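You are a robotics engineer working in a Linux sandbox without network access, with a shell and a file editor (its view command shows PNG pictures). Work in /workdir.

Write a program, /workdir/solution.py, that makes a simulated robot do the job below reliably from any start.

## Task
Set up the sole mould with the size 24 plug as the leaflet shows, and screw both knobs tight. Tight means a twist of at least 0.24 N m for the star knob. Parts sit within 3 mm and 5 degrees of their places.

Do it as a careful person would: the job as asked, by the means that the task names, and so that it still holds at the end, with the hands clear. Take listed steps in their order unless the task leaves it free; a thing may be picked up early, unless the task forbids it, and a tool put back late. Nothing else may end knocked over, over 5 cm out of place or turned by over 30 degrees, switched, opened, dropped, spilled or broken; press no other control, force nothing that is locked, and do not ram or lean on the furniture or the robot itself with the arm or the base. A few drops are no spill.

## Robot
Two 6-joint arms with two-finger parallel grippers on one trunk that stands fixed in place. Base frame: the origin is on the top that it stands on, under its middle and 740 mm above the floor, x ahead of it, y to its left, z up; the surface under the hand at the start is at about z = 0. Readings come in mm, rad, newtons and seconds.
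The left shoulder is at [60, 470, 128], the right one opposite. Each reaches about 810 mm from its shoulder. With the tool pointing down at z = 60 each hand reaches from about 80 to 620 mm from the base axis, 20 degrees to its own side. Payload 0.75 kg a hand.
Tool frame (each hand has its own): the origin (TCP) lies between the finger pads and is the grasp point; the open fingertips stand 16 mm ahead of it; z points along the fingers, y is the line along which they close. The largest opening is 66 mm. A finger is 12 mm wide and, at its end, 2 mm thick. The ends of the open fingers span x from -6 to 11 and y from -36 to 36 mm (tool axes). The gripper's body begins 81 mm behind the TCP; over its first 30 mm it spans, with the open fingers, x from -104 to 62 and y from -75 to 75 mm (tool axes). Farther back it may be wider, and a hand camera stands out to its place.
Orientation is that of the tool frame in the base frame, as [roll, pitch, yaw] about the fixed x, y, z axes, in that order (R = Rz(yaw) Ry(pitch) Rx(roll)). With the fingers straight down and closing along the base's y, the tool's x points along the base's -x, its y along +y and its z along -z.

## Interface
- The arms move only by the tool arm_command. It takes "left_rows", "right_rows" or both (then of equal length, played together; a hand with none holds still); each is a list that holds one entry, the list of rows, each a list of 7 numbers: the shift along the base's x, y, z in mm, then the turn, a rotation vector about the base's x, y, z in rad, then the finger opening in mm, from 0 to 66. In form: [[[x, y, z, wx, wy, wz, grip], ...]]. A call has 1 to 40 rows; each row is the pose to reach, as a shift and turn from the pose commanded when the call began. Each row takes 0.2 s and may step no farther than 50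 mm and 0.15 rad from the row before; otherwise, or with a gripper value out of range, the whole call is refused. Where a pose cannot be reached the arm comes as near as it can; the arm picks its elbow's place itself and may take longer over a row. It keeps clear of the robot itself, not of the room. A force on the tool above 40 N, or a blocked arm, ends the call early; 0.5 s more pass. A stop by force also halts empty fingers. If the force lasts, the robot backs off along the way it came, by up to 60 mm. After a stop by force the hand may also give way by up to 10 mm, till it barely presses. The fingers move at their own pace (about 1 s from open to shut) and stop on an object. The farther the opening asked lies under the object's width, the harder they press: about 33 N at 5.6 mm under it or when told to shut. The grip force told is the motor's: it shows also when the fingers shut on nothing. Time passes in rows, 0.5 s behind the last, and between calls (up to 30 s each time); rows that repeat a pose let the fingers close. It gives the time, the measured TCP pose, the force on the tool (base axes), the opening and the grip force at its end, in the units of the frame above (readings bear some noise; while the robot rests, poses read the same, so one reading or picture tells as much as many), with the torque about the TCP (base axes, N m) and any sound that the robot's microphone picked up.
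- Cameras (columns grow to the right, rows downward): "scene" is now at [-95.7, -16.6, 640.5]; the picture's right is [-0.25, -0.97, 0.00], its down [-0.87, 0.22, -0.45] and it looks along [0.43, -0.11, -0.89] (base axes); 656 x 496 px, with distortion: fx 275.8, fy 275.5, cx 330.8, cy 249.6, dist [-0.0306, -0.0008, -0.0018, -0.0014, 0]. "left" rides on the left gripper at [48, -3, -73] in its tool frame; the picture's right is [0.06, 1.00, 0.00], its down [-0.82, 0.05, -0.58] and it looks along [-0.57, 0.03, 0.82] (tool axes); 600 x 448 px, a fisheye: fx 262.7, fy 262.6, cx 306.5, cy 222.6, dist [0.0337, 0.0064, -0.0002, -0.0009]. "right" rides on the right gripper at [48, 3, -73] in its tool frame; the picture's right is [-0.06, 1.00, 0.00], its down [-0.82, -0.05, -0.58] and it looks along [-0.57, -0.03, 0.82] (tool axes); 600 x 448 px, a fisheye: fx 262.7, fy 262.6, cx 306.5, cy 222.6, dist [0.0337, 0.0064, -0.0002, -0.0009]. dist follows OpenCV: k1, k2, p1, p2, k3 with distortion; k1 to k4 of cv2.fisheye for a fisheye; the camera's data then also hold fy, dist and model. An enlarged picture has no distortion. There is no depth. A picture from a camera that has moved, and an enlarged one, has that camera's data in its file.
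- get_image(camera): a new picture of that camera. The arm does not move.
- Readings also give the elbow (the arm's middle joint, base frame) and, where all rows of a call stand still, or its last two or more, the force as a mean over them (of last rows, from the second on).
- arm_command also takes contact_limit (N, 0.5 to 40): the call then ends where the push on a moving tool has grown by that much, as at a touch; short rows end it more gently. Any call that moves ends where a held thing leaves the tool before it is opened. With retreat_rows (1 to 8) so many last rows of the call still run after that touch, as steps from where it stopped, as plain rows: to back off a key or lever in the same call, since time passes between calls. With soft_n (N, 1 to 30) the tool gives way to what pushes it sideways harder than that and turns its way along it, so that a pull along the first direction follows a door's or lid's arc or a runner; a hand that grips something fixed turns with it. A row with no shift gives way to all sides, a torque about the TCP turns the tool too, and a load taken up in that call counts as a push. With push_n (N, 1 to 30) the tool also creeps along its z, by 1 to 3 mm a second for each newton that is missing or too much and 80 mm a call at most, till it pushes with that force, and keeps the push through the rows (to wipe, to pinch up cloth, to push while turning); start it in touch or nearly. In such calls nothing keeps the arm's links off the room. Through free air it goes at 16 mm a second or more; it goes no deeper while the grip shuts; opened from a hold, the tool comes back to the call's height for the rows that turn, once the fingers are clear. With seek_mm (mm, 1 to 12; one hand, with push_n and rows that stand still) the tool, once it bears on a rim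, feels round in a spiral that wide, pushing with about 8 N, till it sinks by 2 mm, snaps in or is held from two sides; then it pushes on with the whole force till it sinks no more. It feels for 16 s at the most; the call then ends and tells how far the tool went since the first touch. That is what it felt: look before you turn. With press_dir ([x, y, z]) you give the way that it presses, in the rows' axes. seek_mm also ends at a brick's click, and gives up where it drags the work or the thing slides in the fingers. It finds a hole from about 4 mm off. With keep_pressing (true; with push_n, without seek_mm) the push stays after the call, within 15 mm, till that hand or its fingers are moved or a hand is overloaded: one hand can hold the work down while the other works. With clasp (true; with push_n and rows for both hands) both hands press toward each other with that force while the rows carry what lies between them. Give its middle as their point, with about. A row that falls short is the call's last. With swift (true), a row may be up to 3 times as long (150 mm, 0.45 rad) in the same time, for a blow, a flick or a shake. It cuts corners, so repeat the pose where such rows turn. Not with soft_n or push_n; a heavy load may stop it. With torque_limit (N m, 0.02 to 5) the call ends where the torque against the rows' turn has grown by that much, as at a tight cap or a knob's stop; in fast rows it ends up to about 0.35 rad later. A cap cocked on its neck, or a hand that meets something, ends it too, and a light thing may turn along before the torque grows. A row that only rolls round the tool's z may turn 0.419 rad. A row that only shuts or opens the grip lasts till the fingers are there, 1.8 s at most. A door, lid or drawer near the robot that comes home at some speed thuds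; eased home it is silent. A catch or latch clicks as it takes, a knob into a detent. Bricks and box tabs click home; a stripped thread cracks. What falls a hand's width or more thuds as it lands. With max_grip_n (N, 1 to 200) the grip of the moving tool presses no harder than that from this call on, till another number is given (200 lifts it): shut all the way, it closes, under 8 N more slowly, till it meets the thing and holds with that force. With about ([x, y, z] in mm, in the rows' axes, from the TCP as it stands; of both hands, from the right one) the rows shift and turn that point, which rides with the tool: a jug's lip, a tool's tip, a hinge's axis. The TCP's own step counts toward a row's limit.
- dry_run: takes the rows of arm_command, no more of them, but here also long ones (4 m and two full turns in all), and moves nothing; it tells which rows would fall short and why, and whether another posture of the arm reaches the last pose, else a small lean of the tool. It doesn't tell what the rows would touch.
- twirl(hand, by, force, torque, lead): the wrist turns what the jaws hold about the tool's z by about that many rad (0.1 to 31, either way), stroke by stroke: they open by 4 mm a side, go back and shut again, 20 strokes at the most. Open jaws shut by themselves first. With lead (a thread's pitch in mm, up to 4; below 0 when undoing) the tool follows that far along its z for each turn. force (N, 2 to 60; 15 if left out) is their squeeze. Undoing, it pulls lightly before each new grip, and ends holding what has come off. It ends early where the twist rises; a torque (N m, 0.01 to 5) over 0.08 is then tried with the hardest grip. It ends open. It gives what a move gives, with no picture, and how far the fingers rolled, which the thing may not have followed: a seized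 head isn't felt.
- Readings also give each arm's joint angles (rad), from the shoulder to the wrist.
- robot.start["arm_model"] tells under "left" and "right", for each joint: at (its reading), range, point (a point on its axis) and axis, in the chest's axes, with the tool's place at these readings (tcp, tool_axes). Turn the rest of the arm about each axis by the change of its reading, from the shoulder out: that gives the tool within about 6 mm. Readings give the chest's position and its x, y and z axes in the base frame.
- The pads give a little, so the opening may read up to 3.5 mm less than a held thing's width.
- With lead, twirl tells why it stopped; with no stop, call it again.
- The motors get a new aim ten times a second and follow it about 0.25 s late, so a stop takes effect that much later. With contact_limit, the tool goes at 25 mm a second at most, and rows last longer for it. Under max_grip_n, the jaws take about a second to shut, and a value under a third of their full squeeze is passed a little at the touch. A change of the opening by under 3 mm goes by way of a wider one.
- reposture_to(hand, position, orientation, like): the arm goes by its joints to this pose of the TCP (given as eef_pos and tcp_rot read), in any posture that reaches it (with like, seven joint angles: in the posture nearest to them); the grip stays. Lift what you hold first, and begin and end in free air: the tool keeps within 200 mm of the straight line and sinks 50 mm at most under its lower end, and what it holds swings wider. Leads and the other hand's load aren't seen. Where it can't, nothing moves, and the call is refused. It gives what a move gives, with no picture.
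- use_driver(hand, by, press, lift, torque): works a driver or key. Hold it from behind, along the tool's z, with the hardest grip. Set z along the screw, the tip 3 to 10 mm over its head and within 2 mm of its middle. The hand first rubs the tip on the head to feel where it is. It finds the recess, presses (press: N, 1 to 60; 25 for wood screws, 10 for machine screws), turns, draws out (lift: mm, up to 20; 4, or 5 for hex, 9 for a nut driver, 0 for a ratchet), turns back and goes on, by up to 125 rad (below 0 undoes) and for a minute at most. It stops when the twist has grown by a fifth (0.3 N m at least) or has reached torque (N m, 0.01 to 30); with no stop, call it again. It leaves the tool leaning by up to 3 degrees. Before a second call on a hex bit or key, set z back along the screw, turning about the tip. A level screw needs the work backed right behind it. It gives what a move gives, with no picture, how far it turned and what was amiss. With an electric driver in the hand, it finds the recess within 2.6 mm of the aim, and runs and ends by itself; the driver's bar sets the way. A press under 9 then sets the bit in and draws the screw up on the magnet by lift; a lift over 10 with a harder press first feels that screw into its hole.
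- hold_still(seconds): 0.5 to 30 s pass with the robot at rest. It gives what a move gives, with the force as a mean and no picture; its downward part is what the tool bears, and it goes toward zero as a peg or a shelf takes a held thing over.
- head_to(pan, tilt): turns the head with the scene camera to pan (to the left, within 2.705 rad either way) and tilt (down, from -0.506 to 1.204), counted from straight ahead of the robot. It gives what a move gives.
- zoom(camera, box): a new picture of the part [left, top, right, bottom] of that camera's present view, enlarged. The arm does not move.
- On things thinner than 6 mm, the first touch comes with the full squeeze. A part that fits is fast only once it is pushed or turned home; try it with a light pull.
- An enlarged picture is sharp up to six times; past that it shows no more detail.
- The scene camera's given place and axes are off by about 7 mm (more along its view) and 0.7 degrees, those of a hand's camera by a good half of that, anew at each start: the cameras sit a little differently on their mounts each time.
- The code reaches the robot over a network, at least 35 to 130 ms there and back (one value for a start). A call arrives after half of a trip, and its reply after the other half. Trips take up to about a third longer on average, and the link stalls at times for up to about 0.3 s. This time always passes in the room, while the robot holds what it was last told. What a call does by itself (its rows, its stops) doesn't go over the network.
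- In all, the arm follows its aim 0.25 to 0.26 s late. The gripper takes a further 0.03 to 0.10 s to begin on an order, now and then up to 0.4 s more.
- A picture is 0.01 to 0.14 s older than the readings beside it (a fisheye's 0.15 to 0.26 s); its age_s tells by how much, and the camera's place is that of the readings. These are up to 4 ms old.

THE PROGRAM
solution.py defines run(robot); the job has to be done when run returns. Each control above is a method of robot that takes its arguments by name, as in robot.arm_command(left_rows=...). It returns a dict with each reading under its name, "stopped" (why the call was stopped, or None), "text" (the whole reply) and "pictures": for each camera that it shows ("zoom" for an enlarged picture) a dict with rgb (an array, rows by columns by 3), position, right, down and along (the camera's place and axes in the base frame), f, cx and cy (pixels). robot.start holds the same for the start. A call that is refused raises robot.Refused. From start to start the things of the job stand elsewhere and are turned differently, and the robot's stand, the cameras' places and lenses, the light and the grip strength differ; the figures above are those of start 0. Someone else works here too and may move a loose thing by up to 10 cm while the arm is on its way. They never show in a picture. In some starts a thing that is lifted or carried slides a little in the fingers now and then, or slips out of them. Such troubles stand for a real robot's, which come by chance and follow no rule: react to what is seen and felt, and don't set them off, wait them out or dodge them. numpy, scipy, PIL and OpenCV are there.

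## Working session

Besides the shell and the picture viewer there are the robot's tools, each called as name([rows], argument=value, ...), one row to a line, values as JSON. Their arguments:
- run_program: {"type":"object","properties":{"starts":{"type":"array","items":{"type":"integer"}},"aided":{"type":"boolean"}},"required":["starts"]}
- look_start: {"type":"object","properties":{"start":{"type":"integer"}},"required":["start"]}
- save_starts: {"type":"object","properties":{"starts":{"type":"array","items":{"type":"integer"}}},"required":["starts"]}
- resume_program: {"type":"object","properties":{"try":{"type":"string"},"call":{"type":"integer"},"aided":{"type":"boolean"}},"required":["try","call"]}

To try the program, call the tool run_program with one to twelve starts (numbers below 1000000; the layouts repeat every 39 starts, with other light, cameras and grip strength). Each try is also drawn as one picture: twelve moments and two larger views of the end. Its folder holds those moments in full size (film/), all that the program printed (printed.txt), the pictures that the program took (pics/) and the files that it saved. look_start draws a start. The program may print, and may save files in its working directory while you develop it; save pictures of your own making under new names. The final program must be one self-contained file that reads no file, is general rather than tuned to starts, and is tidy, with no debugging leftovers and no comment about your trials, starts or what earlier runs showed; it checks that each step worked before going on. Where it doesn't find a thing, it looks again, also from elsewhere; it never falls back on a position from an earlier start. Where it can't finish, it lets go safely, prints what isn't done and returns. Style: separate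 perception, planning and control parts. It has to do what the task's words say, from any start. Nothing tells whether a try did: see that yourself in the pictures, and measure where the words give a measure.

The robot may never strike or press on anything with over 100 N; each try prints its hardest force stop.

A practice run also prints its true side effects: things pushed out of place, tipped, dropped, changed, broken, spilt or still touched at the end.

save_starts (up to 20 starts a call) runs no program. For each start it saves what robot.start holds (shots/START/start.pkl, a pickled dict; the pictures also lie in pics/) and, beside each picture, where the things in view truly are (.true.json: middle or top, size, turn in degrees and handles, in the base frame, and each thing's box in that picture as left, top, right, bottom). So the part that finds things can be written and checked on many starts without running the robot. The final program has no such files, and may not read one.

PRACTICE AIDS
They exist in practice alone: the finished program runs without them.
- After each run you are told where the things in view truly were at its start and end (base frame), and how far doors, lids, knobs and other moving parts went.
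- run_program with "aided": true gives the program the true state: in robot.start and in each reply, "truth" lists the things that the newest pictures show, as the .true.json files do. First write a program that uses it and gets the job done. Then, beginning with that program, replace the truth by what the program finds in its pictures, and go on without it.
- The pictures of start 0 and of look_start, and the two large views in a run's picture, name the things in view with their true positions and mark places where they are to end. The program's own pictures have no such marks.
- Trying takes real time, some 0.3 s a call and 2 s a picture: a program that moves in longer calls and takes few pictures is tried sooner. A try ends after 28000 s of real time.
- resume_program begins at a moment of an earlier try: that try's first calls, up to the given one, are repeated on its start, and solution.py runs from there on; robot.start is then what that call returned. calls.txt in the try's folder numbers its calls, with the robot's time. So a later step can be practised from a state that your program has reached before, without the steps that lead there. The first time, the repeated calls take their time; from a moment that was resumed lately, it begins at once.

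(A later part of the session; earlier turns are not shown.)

View /workdir/tmp/m.png

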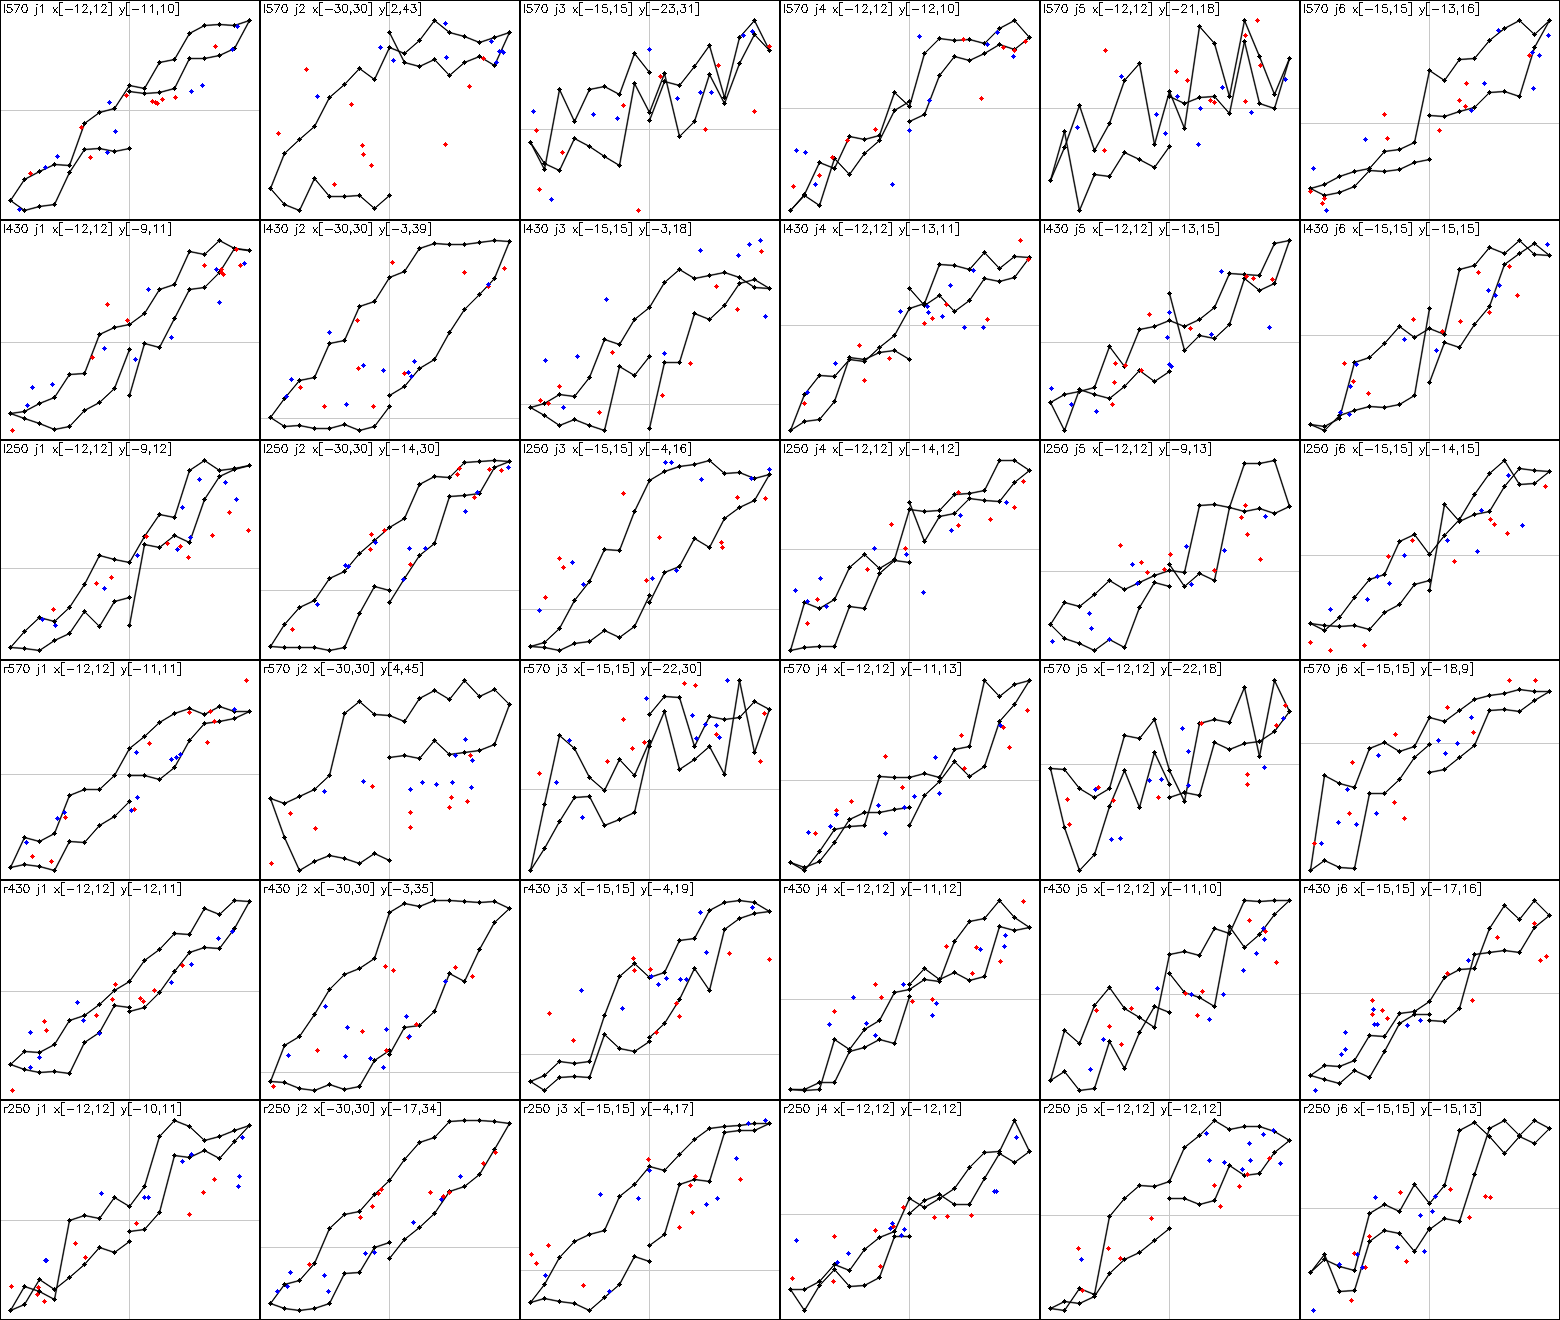

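```bash
cd /workdir; ls; wc -l src/*.py dev/*.py; cat src/00_head.py src/01_debug.py src/10_geometry.py src/15_arms.py src/20_shapes.py
```

```text
dev
pics
runs
shots
solution.py
src
start0
tmp
    13 src/00_head.py
     1 src/01_debug.py
    84 src/10_geometry.py
    41 src/15_arms.py
   156 src/20_shapes.py
   226 src/30_camera.py
   127 src/33_search.py
    75 src/35_fingers.py
    63 src/38_calibration.py
   168 src/40_scene.py
    89 src/45_eye.py
   207 src/50_plan.py
   126 src/70_hand.py
    76 src/80_job.py
    39 dev/cam.py
    16 dev/col.py
    23 dev/d1.py
    21 dev/dig.py
    15 dev/e2.py
    13 dev/e3.py
    33 dev/e4.py
    35 dev/exp.py
    21 dev/fing.py
    47 dev/fing2.py
    52 dev/geo0.py
    18 dev/geo1.py
     8 dev/geo2.py
    21 dev/geo3.py
    25 dev/hand1.py
     8 dev/hand2.py
    25 dev/hand3.py
    39 dev/kin.py
    19 dev/lib.py
    15 dev/mont.py
    26 dev/p1.py
     9 dev/plot.py
    13 dev/s1.py
    22 dev/s2.py
    14 dev/s3.py
    78 dev/shape.py
    11 dev/t1.py
     9 dev/t1a.py
    22 dev/t2.py
    22 dev/t3.py
    11 dev/t3a.py
    21 dev/x1.py
  2203 total
"""Sets up the sole mould: heel and toe, waist, size 24 plug, ring plate, top plate, two knobs.

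The file has four parts: geometry (frames, the arms, the shapes of the parts), perception, planning and
control. Lengths are in mm, angles in rad. Poses are 4 x 4 matrices in the world frame, which is the base
frame as the scene camera sees it, levelled on the table top.
"""
import re

import cv2
import numpy as np
from scipy.interpolate import CubicSpline
from scipy.spatial.transform import Rotation

DEBUG = True
# ======================================================================================================
# Geometry
# ======================================================================================================

UP = np.array([0.0, 0.0, 1.0])


def turn(vector):
    return cv2.Rodrigues(np.asarray(vector, float))[0]


def turn_vector(rotation):
    return Rotation.from_matrix(rotation).as_rotvec()


def about_y(angle):
    c, s = np.cos(angle), np.sin(angle)
    return np.array([[c, 0, s], [0, 1, 0], [-s, 0, c]])


def about_z(angle):
    c, s = np.cos(angle), np.sin(angle)
    return np.array([[c, -s, 0], [s, c, 0], [0, 0, 1]])


def frame(rotation=None, place=(0, 0, 0)):
    pose = np.eye(4)
    if rotation is not None:
        pose[:3, :3] = rotation
    pose[:3, 3] = place
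    return pose


def flat(x, y, yaw=0.0, z=0.0):
    return frame(about_z(yaw), (x, y, z))


def inverse(pose):
    return frame(pose[:3, :3].T, -pose[:3, :3].T @ pose[:3, 3])


def carry(pose, points):
    return np.asarray(points, float) @ pose[:3, :3].T + pose[:3, 3]


def shifted(pose, by):
    return frame(pose[:3, :3], pose[:3, 3] + by)


def nudged(pose, step):
    """The pose shifted by step[:3] and turned about its own origin by step[3:], both in world axes."""
    return frame(turn(step[3:]) @ pose[:3, :3], pose[:3, 3] + step[:3])


def difference(pose, other):
    """The step that takes other to pose."""
    return np.r_[pose[:3, 3] - other[:3, 3], turn_vector(pose[:3, :3] @ other[:3, :3].T)]


def yaw_of(pose):
    return np.arctan2(pose[1, 0], pose[0, 0])


def tilt_of(pose):
    return np.arccos(np.clip(pose[2, 2], -1, 1))


def wrapped(angle, period=2 * np.pi):
    return (angle + period / 2) % period - period / 2


def norm(vectors):
    return np.linalg.norm(vectors, axis=-1)


def unit(vectors):
    return vectors / (norm(vectors)[..., None] + 1e-12)


def fingers_down(yaw):
    """The tool's axes with the fingers straight down and its x along the given heading."""
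    return about_z(yaw) @ np.diag([1.0, -1.0, -1.0])


# ---- The arms. Joints: waist, shoulder, elbow, forearm roll, wrist pitch, wrist roll. ----

SIDES = {"left": -1, "right": 1}
UPPER_ARM = np.array([59.55, 0.0, 300.0])
FOREARM = 300.0
WRIST_TO_TCP = 199.7


class Kinematics:
    def __init__(self, start, side):
        model = start["arm_model"][side]
        self.sense = SIDES[side]
        self.shoulder = np.add(model["point"][1], start["chest position"])
        self.limits = np.delete(np.array(model["range"]), 2, 0)

    def chain(self, joints):
        """The tool's pose, and a point on each joint's axis with that axis."""
        rotation, point, points, axes = np.eye(3), self.shoulder, [], []
        links = (0 * UP, UPPER_ARM, FOREARM * UP, 0 * UP, 0 * UP, WRIST_TO_TCP * UP)
        for angle, rolls, link in zip(joints, (1, 0, 0, 1, 0, 1), links):
            points.append(point)
            axes.append(self.sense * rotation[:, 2] if rolls else rotation[:, 1])
            rotation = rotation @ (about_z(self.sense * angle) if rolls else about_y(angle))
            point = point + rotation @ link
        return frame(rotation, point), np.array(points), np.array(axes)

    def pose(self, joints):
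        return self.chain(joints)[0]

    def joints(self, pose):
        """The joint angles with the elbow up; a pose out of reach gives the stretched arm."""
        wrist = pose[:3, 3] - WRIST_TO_TCP * pose[:3, 2] - self.shoulder
        heading, out = np.arctan2(wrist[1], wrist[0]), np.hypot(wrist[0], wrist[1])
        upper, kink = norm(UPPER_ARM), np.arctan2(UPPER_ARM[0], UPPER_ARM[2])
        bend = np.arccos(np.clip((wrist @ wrist - upper ** 2 - FOREARM ** 2) / (2 * upper * FOREARM), -1, 1))
        lift = np.arctan2(out, wrist[2]) - np.arctan2(FOREARM * np.sin(bend), upper + FOREARM * np.cos(bend)) - kink
        hand = (about_z(heading) @ about_y(lift + bend + kink)).T @ pose[:3, :3]
        return np.array([self.sense * heading, lift, bend + kink, self.sense * np.arctan2(hand[1, 2], hand[0, 2]),
                         np.arccos(np.clip(hand[2, 2], -1, 1)), self.sense * np.arctan2(hand[2, 1], -hand[2, 0])])


# ---- Shapes. A part's frame lies under its middle, with x from heel to toe. ----

def respaced(points, step=0.5):
    loop = np.r_[points, points[:1]]
    run = np.r_[0, np.cumsum(norm(np.diff(loop, axis=0)))]
    at = np.linspace(0, run[-1], int(run[-1] / step), endpoint=False)
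    return np.c_[np.interp(at, run, loop[:, 0]), np.interp(at, run, loop[:, 1])]


def outward(outline):
    along = unit(np.roll(outline, -1, 0) - np.roll(outline, 1, 0))
    return np.c_[along[:, 1], -along[:, 0]]


def circle(radius, middle=(0, 0), ripple=0.0):
    angle = np.linspace(0, 2 * np.pi, 240, endpoint=False)
    return respaced((radius + ripple * np.cos(6 * angle))[:, None] * np.c_[np.cos(angle), np.sin(angle)] + middle)


def rectangle(length, width, radius=0.0, middle=(0, 0)):
    points = []
    for k, corner in enumerate([(1, 1), (-1, 1), (-1, -1), (1, -1)]):
        angle = np.linspace(k, k + 1, 8) * np.pi / 2
        centre = np.multiply(corner, (length / 2 - radius, width / 2 - radius))
        points.extend(centre + (radius + 1e-3) * np.c_[np.cos(angle), np.sin(angle)])
    return respaced(np.array(points) + middle)


SOLE_POINTS = [
    (78.0, 3.0), (76.7, 10.4), (70.6, 19.1), (60.0, 26.0), (49.9, 29.6), (39.9, 31.1), (30.0, 31.4), (20.0, 30.5),
    (10.0, 28.5), (0.1, 26.3), (-10.0, 25.0), (-20.0, 24.7), (-35.0, 24.9), (-50.0, 24.7), (-60.0, 23.2),
    (-70.2, 18.3), (-76.3, 9.6), (-77.9, -1.0), (-76.0, -10.5), (-69.8, -18.7), (-59.9, -23.6), (-50.0, -25.3),
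    (-35.0, -26.0), (-20.0, -27.2), (-5.0, -29.2), (10.0, -31.3), (20.0, -32.2), (30.0, -32.0), (40.0, -30.5),
    (50.0, -27.8), (60.2, -23.3), (70.2, -15.6), (76.5, -5.0)]


def sole(inset=0.0, first=-99.0, last=99.0):
    """The cavity's outline, drawn in by inset and cut off at two places along its length."""
    loop = np.array(SOLE_POINTS + SOLE_POINTS[:1], float)
    run = np.r_[0, np.cumsum(norm(np.diff(loop, axis=0)))]
    outline = CubicSpline(run, loop, bc_type="periodic")(np.linspace(0, run[-1], 1600, endpoint=False))
    outline -= inset * outward(outline)
    return respaced(outline[(outline[:, 0] >= first) & (outline[:, 0] <= last)])


class Prism:
    """An upright prism with holes. edges names the edges that show: t(op), b(ottom) and s(ides)."""

    def __init__(self, outline, bottom, top, holes=(), edges="tbs", hole_edges="tb"):
        self.bottom, self.top = bottom, top
        self.loops = [(outline, outward(outline), edges)] + [(hole, -outward(hole), hole_edges) for hole in holes]
        self.corner = outline.min(0) - 12
        size = np.ceil((outline.max(0) + 12 - self.corner) * 4).astype(int)
        inside = np.zeros(size[::-1], np.uint8)
        for k, (loop, _, _) in enumerate(self.loops):
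            cv2.fillPoly(inside, [np.rint((loop - self.corner) * 64).astype(np.int32)], int(k == 0), shift=4)
        self.depth = (cv2.distanceTransform(inside, cv2.DIST_L2, 5)
                      - cv2.distanceTransform(1 - inside, cv2.DIST_L2, 5)) / 4

    def depth_at(self, points):
        """How far the points lie inside the outline, seen from above; below zero outside it."""
        cell = np.rint((points[..., :2] - self.corner) * 4).astype(int)
        return self.depth[np.clip(cell[..., 1], 0, len(self.depth) - 1),
                          np.clip(cell[..., 0], 0, self.depth.shape[1] - 1)]

    def hides(self, points, eye, margin):
        """Which points the prism covers, grown by margin, for an eye that lies above them."""
        rise = np.maximum(eye[2] - points[:, 2], 1e-3)
        low = np.maximum(self.bottom, points[:, 2] + 0.8)
        heights = low[:, None] + (self.top - low)[:, None] * np.linspace(0, 1, 7)
        passing = points[:, None] + ((heights - points[:, 2:]) / rise[:, None])[..., None] * (eye - points)[:, None]
        return (low < self.top) & (self.depth_at(passing).max(1) > -margin)

    def edge_points(self, eye, spacing):
        """Rows of point, direction and weight along the edges that are turned to the eye."""
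        rows = []
        for loop, normal, edges in self.loops:
            facing = np.sum(normal * unit(eye[:2] - loop), 1)
            wall = np.sum(normal * (eye[:2] - loop), 1) / np.hypot(norm(eye[:2] - loop), eye[2] - self.bottom)
            smooth = np.sum(np.roll(normal, 2, 0) * np.roll(normal, -2, 0), 1) > 0.7
            chosen = smooth & (np.arange(len(loop)) % int(np.clip(spacing * 2, 1, len(loop) // 12)) == 0)
            along = np.c_[-normal[:, 1], normal[:, 0], np.zeros(len(loop))]
            for letter, height, keep, weight in (("t", self.top, chosen, 1.0),
                                                 ("b", self.bottom, chosen & (wall > 0.1), 0.5)):
                if letter in edges:
                    count = keep.sum()
                    rows.append(np.c_[loop[keep], np.full(count, height), along[keep], np.full(count, weight)])
            if "s" in edges:
                heights = np.arange(self.bottom + 1.5, self.top - 1, min(spacing, 3.0))
                for k in np.flatnonzero(facing * np.roll(facing, -1) < 0):
                    rows.append(np.c_[np.tile(loop[k], (len(heights), 1)), heights,
                                      np.tile([0, 0, 1, 0.7], (len(heights), 1))])
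        return np.concatenate(rows) if rows else np.zeros((0, 7))


MOULD_TOP = 25.6
CAVITY_FLOOR = 17.8
INSERT_HEIGHT = 15.7
RING_THICKNESS = 13.9
TOP_THICKNESS = 10.1
PLATES_TOP = MOULD_TOP + RING_THICKNESS + TOP_THICKNESS
STUD_TOP = 59.8
POSTS = ((-86.0, -37.0), (86.0, 37.0))
PLUG_IN_WAIST = (-1.0, 0.1)
PLATE_HOLES = [circle(6.75, POSTS[0]), circle(8.75, POSTS[1])]

# Where each part's frame lies in the mould's frame when the part is in its place.
SEATS = {
    "heel": flat(-54.0, -0.65, z=CAVITY_FLOOR),
    "toe": flat(44.1, -0.4, z=CAVITY_FLOOR),
    "waist": flat(-9.9, -1.3, z=CAVITY_FLOOR),
    "plug": flat(-10.9, -1.2, z=CAVITY_FLOOR),
    "ring": flat(0, 0, z=MOULD_TOP),
    "top": flat(0, 0, z=MOULD_TOP + RING_THICKNESS),
}

SHAPES = {
    "mould": [Prism(rectangle(230, 144), CAVITY_FLOOR, MOULD_TOP, [sole(0.15)], edges="t"),
              Prism(rectangle(230, 144), 0, CAVITY_FLOOR, edges="b"),
              Prism(circle(5.9, POSTS[0]), MOULD_TOP, 46, edges="bs"),
              Prism(circle(7.95, POSTS[1]), MOULD_TOP, 46, edges="bs"),
              Prism(circle(3.9, POSTS[0]), 50, STUD_TOP - 1, edges="s"),
              Prism(circle(3.9, POSTS[1]), 50, STUD_TOP - 1, edges="s"),
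              Prism(circle(3.0, POSTS[0]), STUD_TOP - 1, STUD_TOP, edges="t"),
              Prism(circle(3.0, POSTS[1]), STUD_TOP - 1, STUD_TOP, edges="t")],
    "heel": [Prism(sole(0.87, last=-30.7) - (-54.0, -0.65), 0, INSERT_HEIGHT)],
    "toe": [Prism(sole(0.81, first=10.9) - (44.1, -0.4), 0, INSERT_HEIGHT)],
    "waist": [Prism(sole(1.11, -27.75, 13.35) - (-7.2, -1.2), 0, INSERT_HEIGHT, [circle(9.46, PLUG_IN_WAIST)])],
    "plug": [Prism(circle(8.8), 0, 15.4)],
    "ring": [Prism(rectangle(210, 110, 6.3), 0, RING_THICKNESS, [sole()] + PLATE_HOLES)],
    "top": [Prism(rectangle(210, 110, 6.3), 0, TOP_THICKNESS, PLATE_HOLES, hole_edges="t"),
            Prism(rectangle(60, 12.2, 1), TOP_THICKNESS, 35, edges="bs"),
            Prism(rectangle(68, 21, 2), 35, 42, edges="")],
    "knob": [Prism(circle(16.76, ripple=1.31), 12.9, 26.5), Prism(circle(12.15), 0, 12.9, edges="bs")],
    "leaflet": [Prism(rectangle(24, 420), 0, 6, edges="")]
    + [Prism(rectangle(200 - 0.57 * z, 432, middle=(83 + 0.285 * z, 0)), z, z + 22, edges="")
       for z in range(0, 264, 22)],
    "tin": [Prism(circle(49), 0, 60)],
    "pole": [Prism(circle(55), 0, 40), Prism(circle(32), 40, 700)],
    "foot": [Prism(circle(95), 0, 9), Prism(circle(62), 9, 170)],
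}
PERIOD = {"plug": 0.0, "tin": 0.0, "knob": np.pi / 3}

DIGITS = {
    2: [(-4.1, 1.8), (-3.5, 2.6), (-2.4, 2.85), (-1.2, 2.5), (-0.8, 1.4), (-1.35, 0.2), (-3.5, -1.7), (-4.1, -2.7),
        (-0.5, -2.7)],
    3: [(1.0, 1.85), (1.6, 2.65), (2.7, 2.9), (3.9, 2.5), (4.3, 1.55), (3.7, 0.5), (2.3, 0.05), (3.85, -0.35),
        (4.45, -1.45), (3.9, -2.5), (2.6, -2.85), (1.4, -2.5), (0.9, -1.65)],
    4: [(3.7, -3.0), (3.7, 2.85), (0.65, -1.3), (4.8, -1.3)],
    5: [(4.55, 2.8), (1.5, 2.8), (1.2, 0.3), (2.85, 0.8), (4.1, 0.3), (4.55, -1.0), (4.0, -2.4), (2.65, -2.85),
        (1.45, -2.5), (1.0, -1.8)],
}
PLUG_SIZES = (23, 24, 25)
WANTED_SIZE = 24
```

```bash
cd /workdir; cat src/70_hand.py src/80_job.py dev/x1.py
```

```text
# ======================================================================================================
# Control
# ======================================================================================================

class Setback(Exception):
    """A step did not work; it may work after a new look at the table."""


class Hand:
    """Moves one arm to true poses, making up for its calibration and for the friction in its joints."""

    FRICTION = np.array([0.003, 0.013, 0.005, 0.0025, 0.002, 0.004])

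    def __init__(self, robot, side):
        self.robot, self.side = robot, side
        self.arm = Kinematics(robot.start, side)
        self.calibration = Calibration(self.arm)
        self.eye = Eye(robot, side, self.calibration)
        self.grip = OPEN
        self.held = None
        self.parked = False
        self.lead = np.zeros(6)
        self.take(robot.start)

    def take(self, reply):
        self.reply = reply
        self.joints = self.arm.joints(tool_reading(reply, self.side))
        self.opening = reply[self.side + "_gripper_width"]
        self.force = np.array(reply[self.side + "_force"])
        return reply

    @property
    def pose(self):
        return self.calibration.pose(self.joints)

    def joints_for(self, pose):
        """The joint readings at which the tool truly has this pose."""
        asked = self.arm.pose(self.calibration.rough_joints(pose))
        for _ in range(3):
            asked = nudged(asked, difference(pose, self.calibration.pose(self.arm.joints(asked))))
        return self.arm.joints(asked)

    def dry_run(self, path):
        """What the robot says about a way through a list of joint angles, and how many rows that took."""
        poses, before = [], self.joints
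        for joints in path:
            count = int(np.clip(abs(joints - before).max() / 0.3, 1, 36 // len(path)))
            poses += [self.arm.pose(before + (joints - before) * (k + 1) / count) for k in range(count)]
            before = joints
        origin = self.arm.pose(self.joints + self.lead)
        rows = [[*map(float, difference(pose, origin)), float(self.grip)] for pose in poses]
        try:
            return self.robot.dry_run(**{self.side + "_rows": [rows]})["text"], len(rows)
        except self.robot.Refused:
            return "", len(rows)

    def can_follow(self, path):
        return "fall short" not in self.dry_run(path)[0]

    def can_reach(self, poses):
        text, count = self.dry_run([self.joints_for(pose) for pose in poses])
        return str(count) not in re.findall(r"\d+", text.split("(")[0])

    def rows(self, path, start, pace):
        """Batches of rows that lead the command from start through a list of joint angles."""
        poses, before = [], start
        for joints in path:
            probes = [self.arm.pose(before + (joints - before) * k / 8) for k in range(9)]
            steps = np.array([difference(b, a) for a, b in zip(probes, probes[1:])])
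            count = int(np.ceil(8 * max(norm(steps[:, :3]).max() / pace, norm(steps[:, 3:]).max() / 0.14, 0.1)))
            poses += [self.arm.pose(before + (joints - before) * (k + 1) / count) for k in range(count)]
            before = joints
        origin, batches = self.arm.pose(start), [[]]
        for previous, pose in zip([origin] + poses, poses + poses[-1:]):
            if len(batches[-1]) == 40 or norm(difference(pose, origin)[3:]) > 2.8:
                origin = previous
                batches.append([])
            batches[-1].append([*map(float, difference(pose, origin)), float(self.grip)])
        return batches

    def send(self, rows, **options):
        self.parked = False
        return self.take(self.robot.arm_command(**{self.side + "_rows": [rows]}, **options))

    def follow(self, path, pace=35.0, touching=False, **options):
        """Leads the joints through a list of angles. Where they rest off the command in free air, that is sag."""
        command, lead, before, commands = self.joints + self.lead, self.lead, self.joints, []
        for joints in path:
            share = np.clip((joints - before) / 0.003, -1, 1)
            lead = np.clip(lead, -1.2 * self.FRICTION, 1.2 * self.FRICTION)
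            lead = lead + share ** 2 * (np.sign(share) * self.FRICTION - lead)
            commands.append(joints + lead)
            before = joints
        for rows in self.rows(commands, command, pace):
            stopped = self.send(rows, **options)["stopped"]
            if stopped:
                self.lead = np.zeros(6)
                raise Setback(f"the {self.side} arm was stopped: {stopped}")
        self.lead = commands[-1] - self.joints
        if not touching:
            self.lead = np.clip(self.lead, -1.2 * self.FRICTION, 1.2 * self.FRICTION)

    def go(self, *poses, pace=15.0, **options):
        """Moves along straight lines."""
        path, before = [], self.pose
        for pose in poses:
            step = difference(pose, before)
            count = 1 + int(norm(step[:3]) / 15)
            path += [self.joints_for(nudged(before, step * (k + 1) / count)) for k in range(count)]
            before = pose
        self.follow(path, pace, **options)

    def home_in(self, pose, across, along, tries=5, about=np.eye(4)):
        """Moves till the frame about, which rides on the tool, is near enough to pose: sideways and in height."""
        for attempt in range(tries + 1):
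            miss = difference(pose, self.pose @ about)
            if attempt == tries or (norm(miss[:2]) + 25 * norm(miss[3:]) < across and abs(miss[2]) < along):
                DEBUG and print("  home_in", attempt, (miss * [1, 1, 1, 57, 57, 57]).round(1))
                return miss
            self.go(pose @ inverse(about))

        self.grip = opening
        self.send([[0.0] * 6 + [float(opening)]] * 2)


class Job:
    def __init__(self, robot):
        self.robot = robot
        self.scene = Scene(robot)
        self.hands = [Hand(robot, side) for side in SIDES]
        self.planner = Planner(self.scene, self.hands)

    def park(self, hand):
        if not hand.parked:
            place = np.array([290, -500 * SIDES[hand.side], 300])
            hand.follow(self.planner.route(hand, frame(fingers_down(np.pi), place)), pace=48)
            hand.parked = True

    def survey(self):
        for hand in self.hands:
            self.park(hand)
        self.scene.survey(self.scene.overlook())

    def wake(self, hand):
        """Makes room for a hand, and before its first work lets it get its bearings over the mould."""
        for other in self.hands:
            if other is not hand:
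                self.park(other)
        if hand.eye.mount is not None:
            return
        for heading, height in ((0.7, 130), (-0.5, 110), (1.7, 120)):
            side = SIDES[hand.side]
            place = self.scene.mould.place + (-70, -90 * side, height)
            hand.follow(self.planner.route(hand, frame(fingers_down(np.pi + heading * side), place)))
            if hand.eye.mount is not None or hand.eye.find_mount(hand.opening):
                self.look(hand)

    def look(self, hand, target=None, focus=None):
        sight = hand.eye.take(hand.opening, focus)
        hand.joints = sight.joints
        if hand.held:
            hand.held.cov = np.diag(np.square([1.5, 0.7, 1.5, 0.03, 0.06, 0.03]))
            before = hand.held.pose
            share = hand.eye.measure_held(sight, hand.held)
            DEBUG and print("  held", round(share, 2), (difference(hand.held.pose, before) * [1, 1, 1, 57, 57, 57]).round(1))
        for thing in self.scene.things:
            thing.cov = lying(thing.kind, *((0, 0) if thing.kind in ("mould", "leaflet") else (2.0, 0.03) if thing is target else (0.6, 0.008)))
        shares = hand.eye.settle(sight, self.scene.things)
        return sight, shares or {}

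    def pick(self, move):
        hand, thing, grasp = move.hand, move.thing, move.grasp
        hand.grip = grasp.opening
        hand.follow(self.planner.route(hand, approach(thing.pose @ grasp.entry)[1]))
        if self.look(hand, thing)[1].get(thing, 0) < 0.55:
            raise Setback(f"the {thing.kind} is not where it was")
        hand.home_in(approach(thing.pose @ grasp.entry)[0], 2.5, 3, tries=2)
        if self.look(hand, thing)[1].get(thing, 0) < 0.55:
            raise Setback(f"the {thing.kind} is not where it was")
        hand.home_in(shifted(thing.pose @ grasp.entry, 12 * UP), 1.5, 2.5)
        hand.home_in(shifted(thing.pose @ grasp.entry, 1.5 * UP), 1.5, 1.5, tries=2)
        hand.home_in(thing.pose @ grasp.tool, 1.3, 0.9)
        hand.set_grip(0)
        DEBUG and print("  gripped", hand.opening, grasp.width, hand.reply[hand.side + "_gripper_force"])
        self.scene.things.remove(thing)
        hand.held = Thing(thing.kind, inverse(grasp.tool))
        hand.go(*approach(hand.pose))
        self.look(hand)

    def seat(self, move):
        hand, kind, goal = move.hand, move.thing.kind, move.goal
        near, over = approach(shifted(goal, DROP[kind] * UP) @ inverse(hand.held.pose), RISE.get(kind, 22.0))
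        hand.follow(self.planner.route(hand, over))
        self.look(hand)
        rim = {"heel": 7.8, "toe": 7.8, "waist": 15.7, "plug": 15.7, "ring": 34.2, "top": 20.3, "knob": 10}[kind]
        hand.home_in(shifted(goal, (rim + 10) * UP), 2.5, 3, tries=2, about=hand.held.pose)
        self.look(hand)
        hand.home_in(shifted(goal, (rim + 3) * UP), 0.7, 1.5, about=hand.held.pose)
        self.look(hand)
        hand.home_in(shifted(goal, (rim + 2) * UP), 0.6, 1.5, tries=8, about=hand.held.pose)
        self.experiment(move)
np.set_printoptions(precision=2,suppress=True,linewidth=200)
def rep(hand,goal,tag):
    print(tag,(difference(hand.pose@hand.held.pose,goal)*[1,1,1,57,57,57]).round(1),'F',hand.force,'lead',(hand.lead*1000).round(0))
def experiment(self,move):
    hand,goal,kind=move.hand,move.goal,move.thing.kind
    rep(hand,goal,'before')
    for k in range(2):
        hand.go(shifted(goal,(DROP[kind]-2-2*k)*UP)@inverse(hand.held.pose),pace=3,touching=True);rep(hand,goal,'down')
    self.look(hand);rep(hand,goal,'seen')
    hand.set_grip(move.grasp.opening);t=move.thing;t.pose=goal;t.seated=True;self.scene.things.append(t);hand.held=None
    hand.go(*approach(hand.pose))
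    self.look(hand,t);print('RESULT',(difference(t.pose,goal)*[1,1,1,57,57,57]).round(1))
Job.experiment=experiment
def run(robot):
    j=Job(robot);j.survey()
    for kind in('heel','toe','waist','plug','ring','top'):
        t=max(j.scene.all(kind),key=lambda t:t.size or 0)
        m=j.planner.transfer(t,[j.scene.mould.pose@SEATS[kind]])
        print('MOVE',kind,m.hand.side,m.cost,m.grasp.tilt,m.final)
        if not m.final: break
        j.wake(m.hand);j.pick(m);j.seat(m)
```

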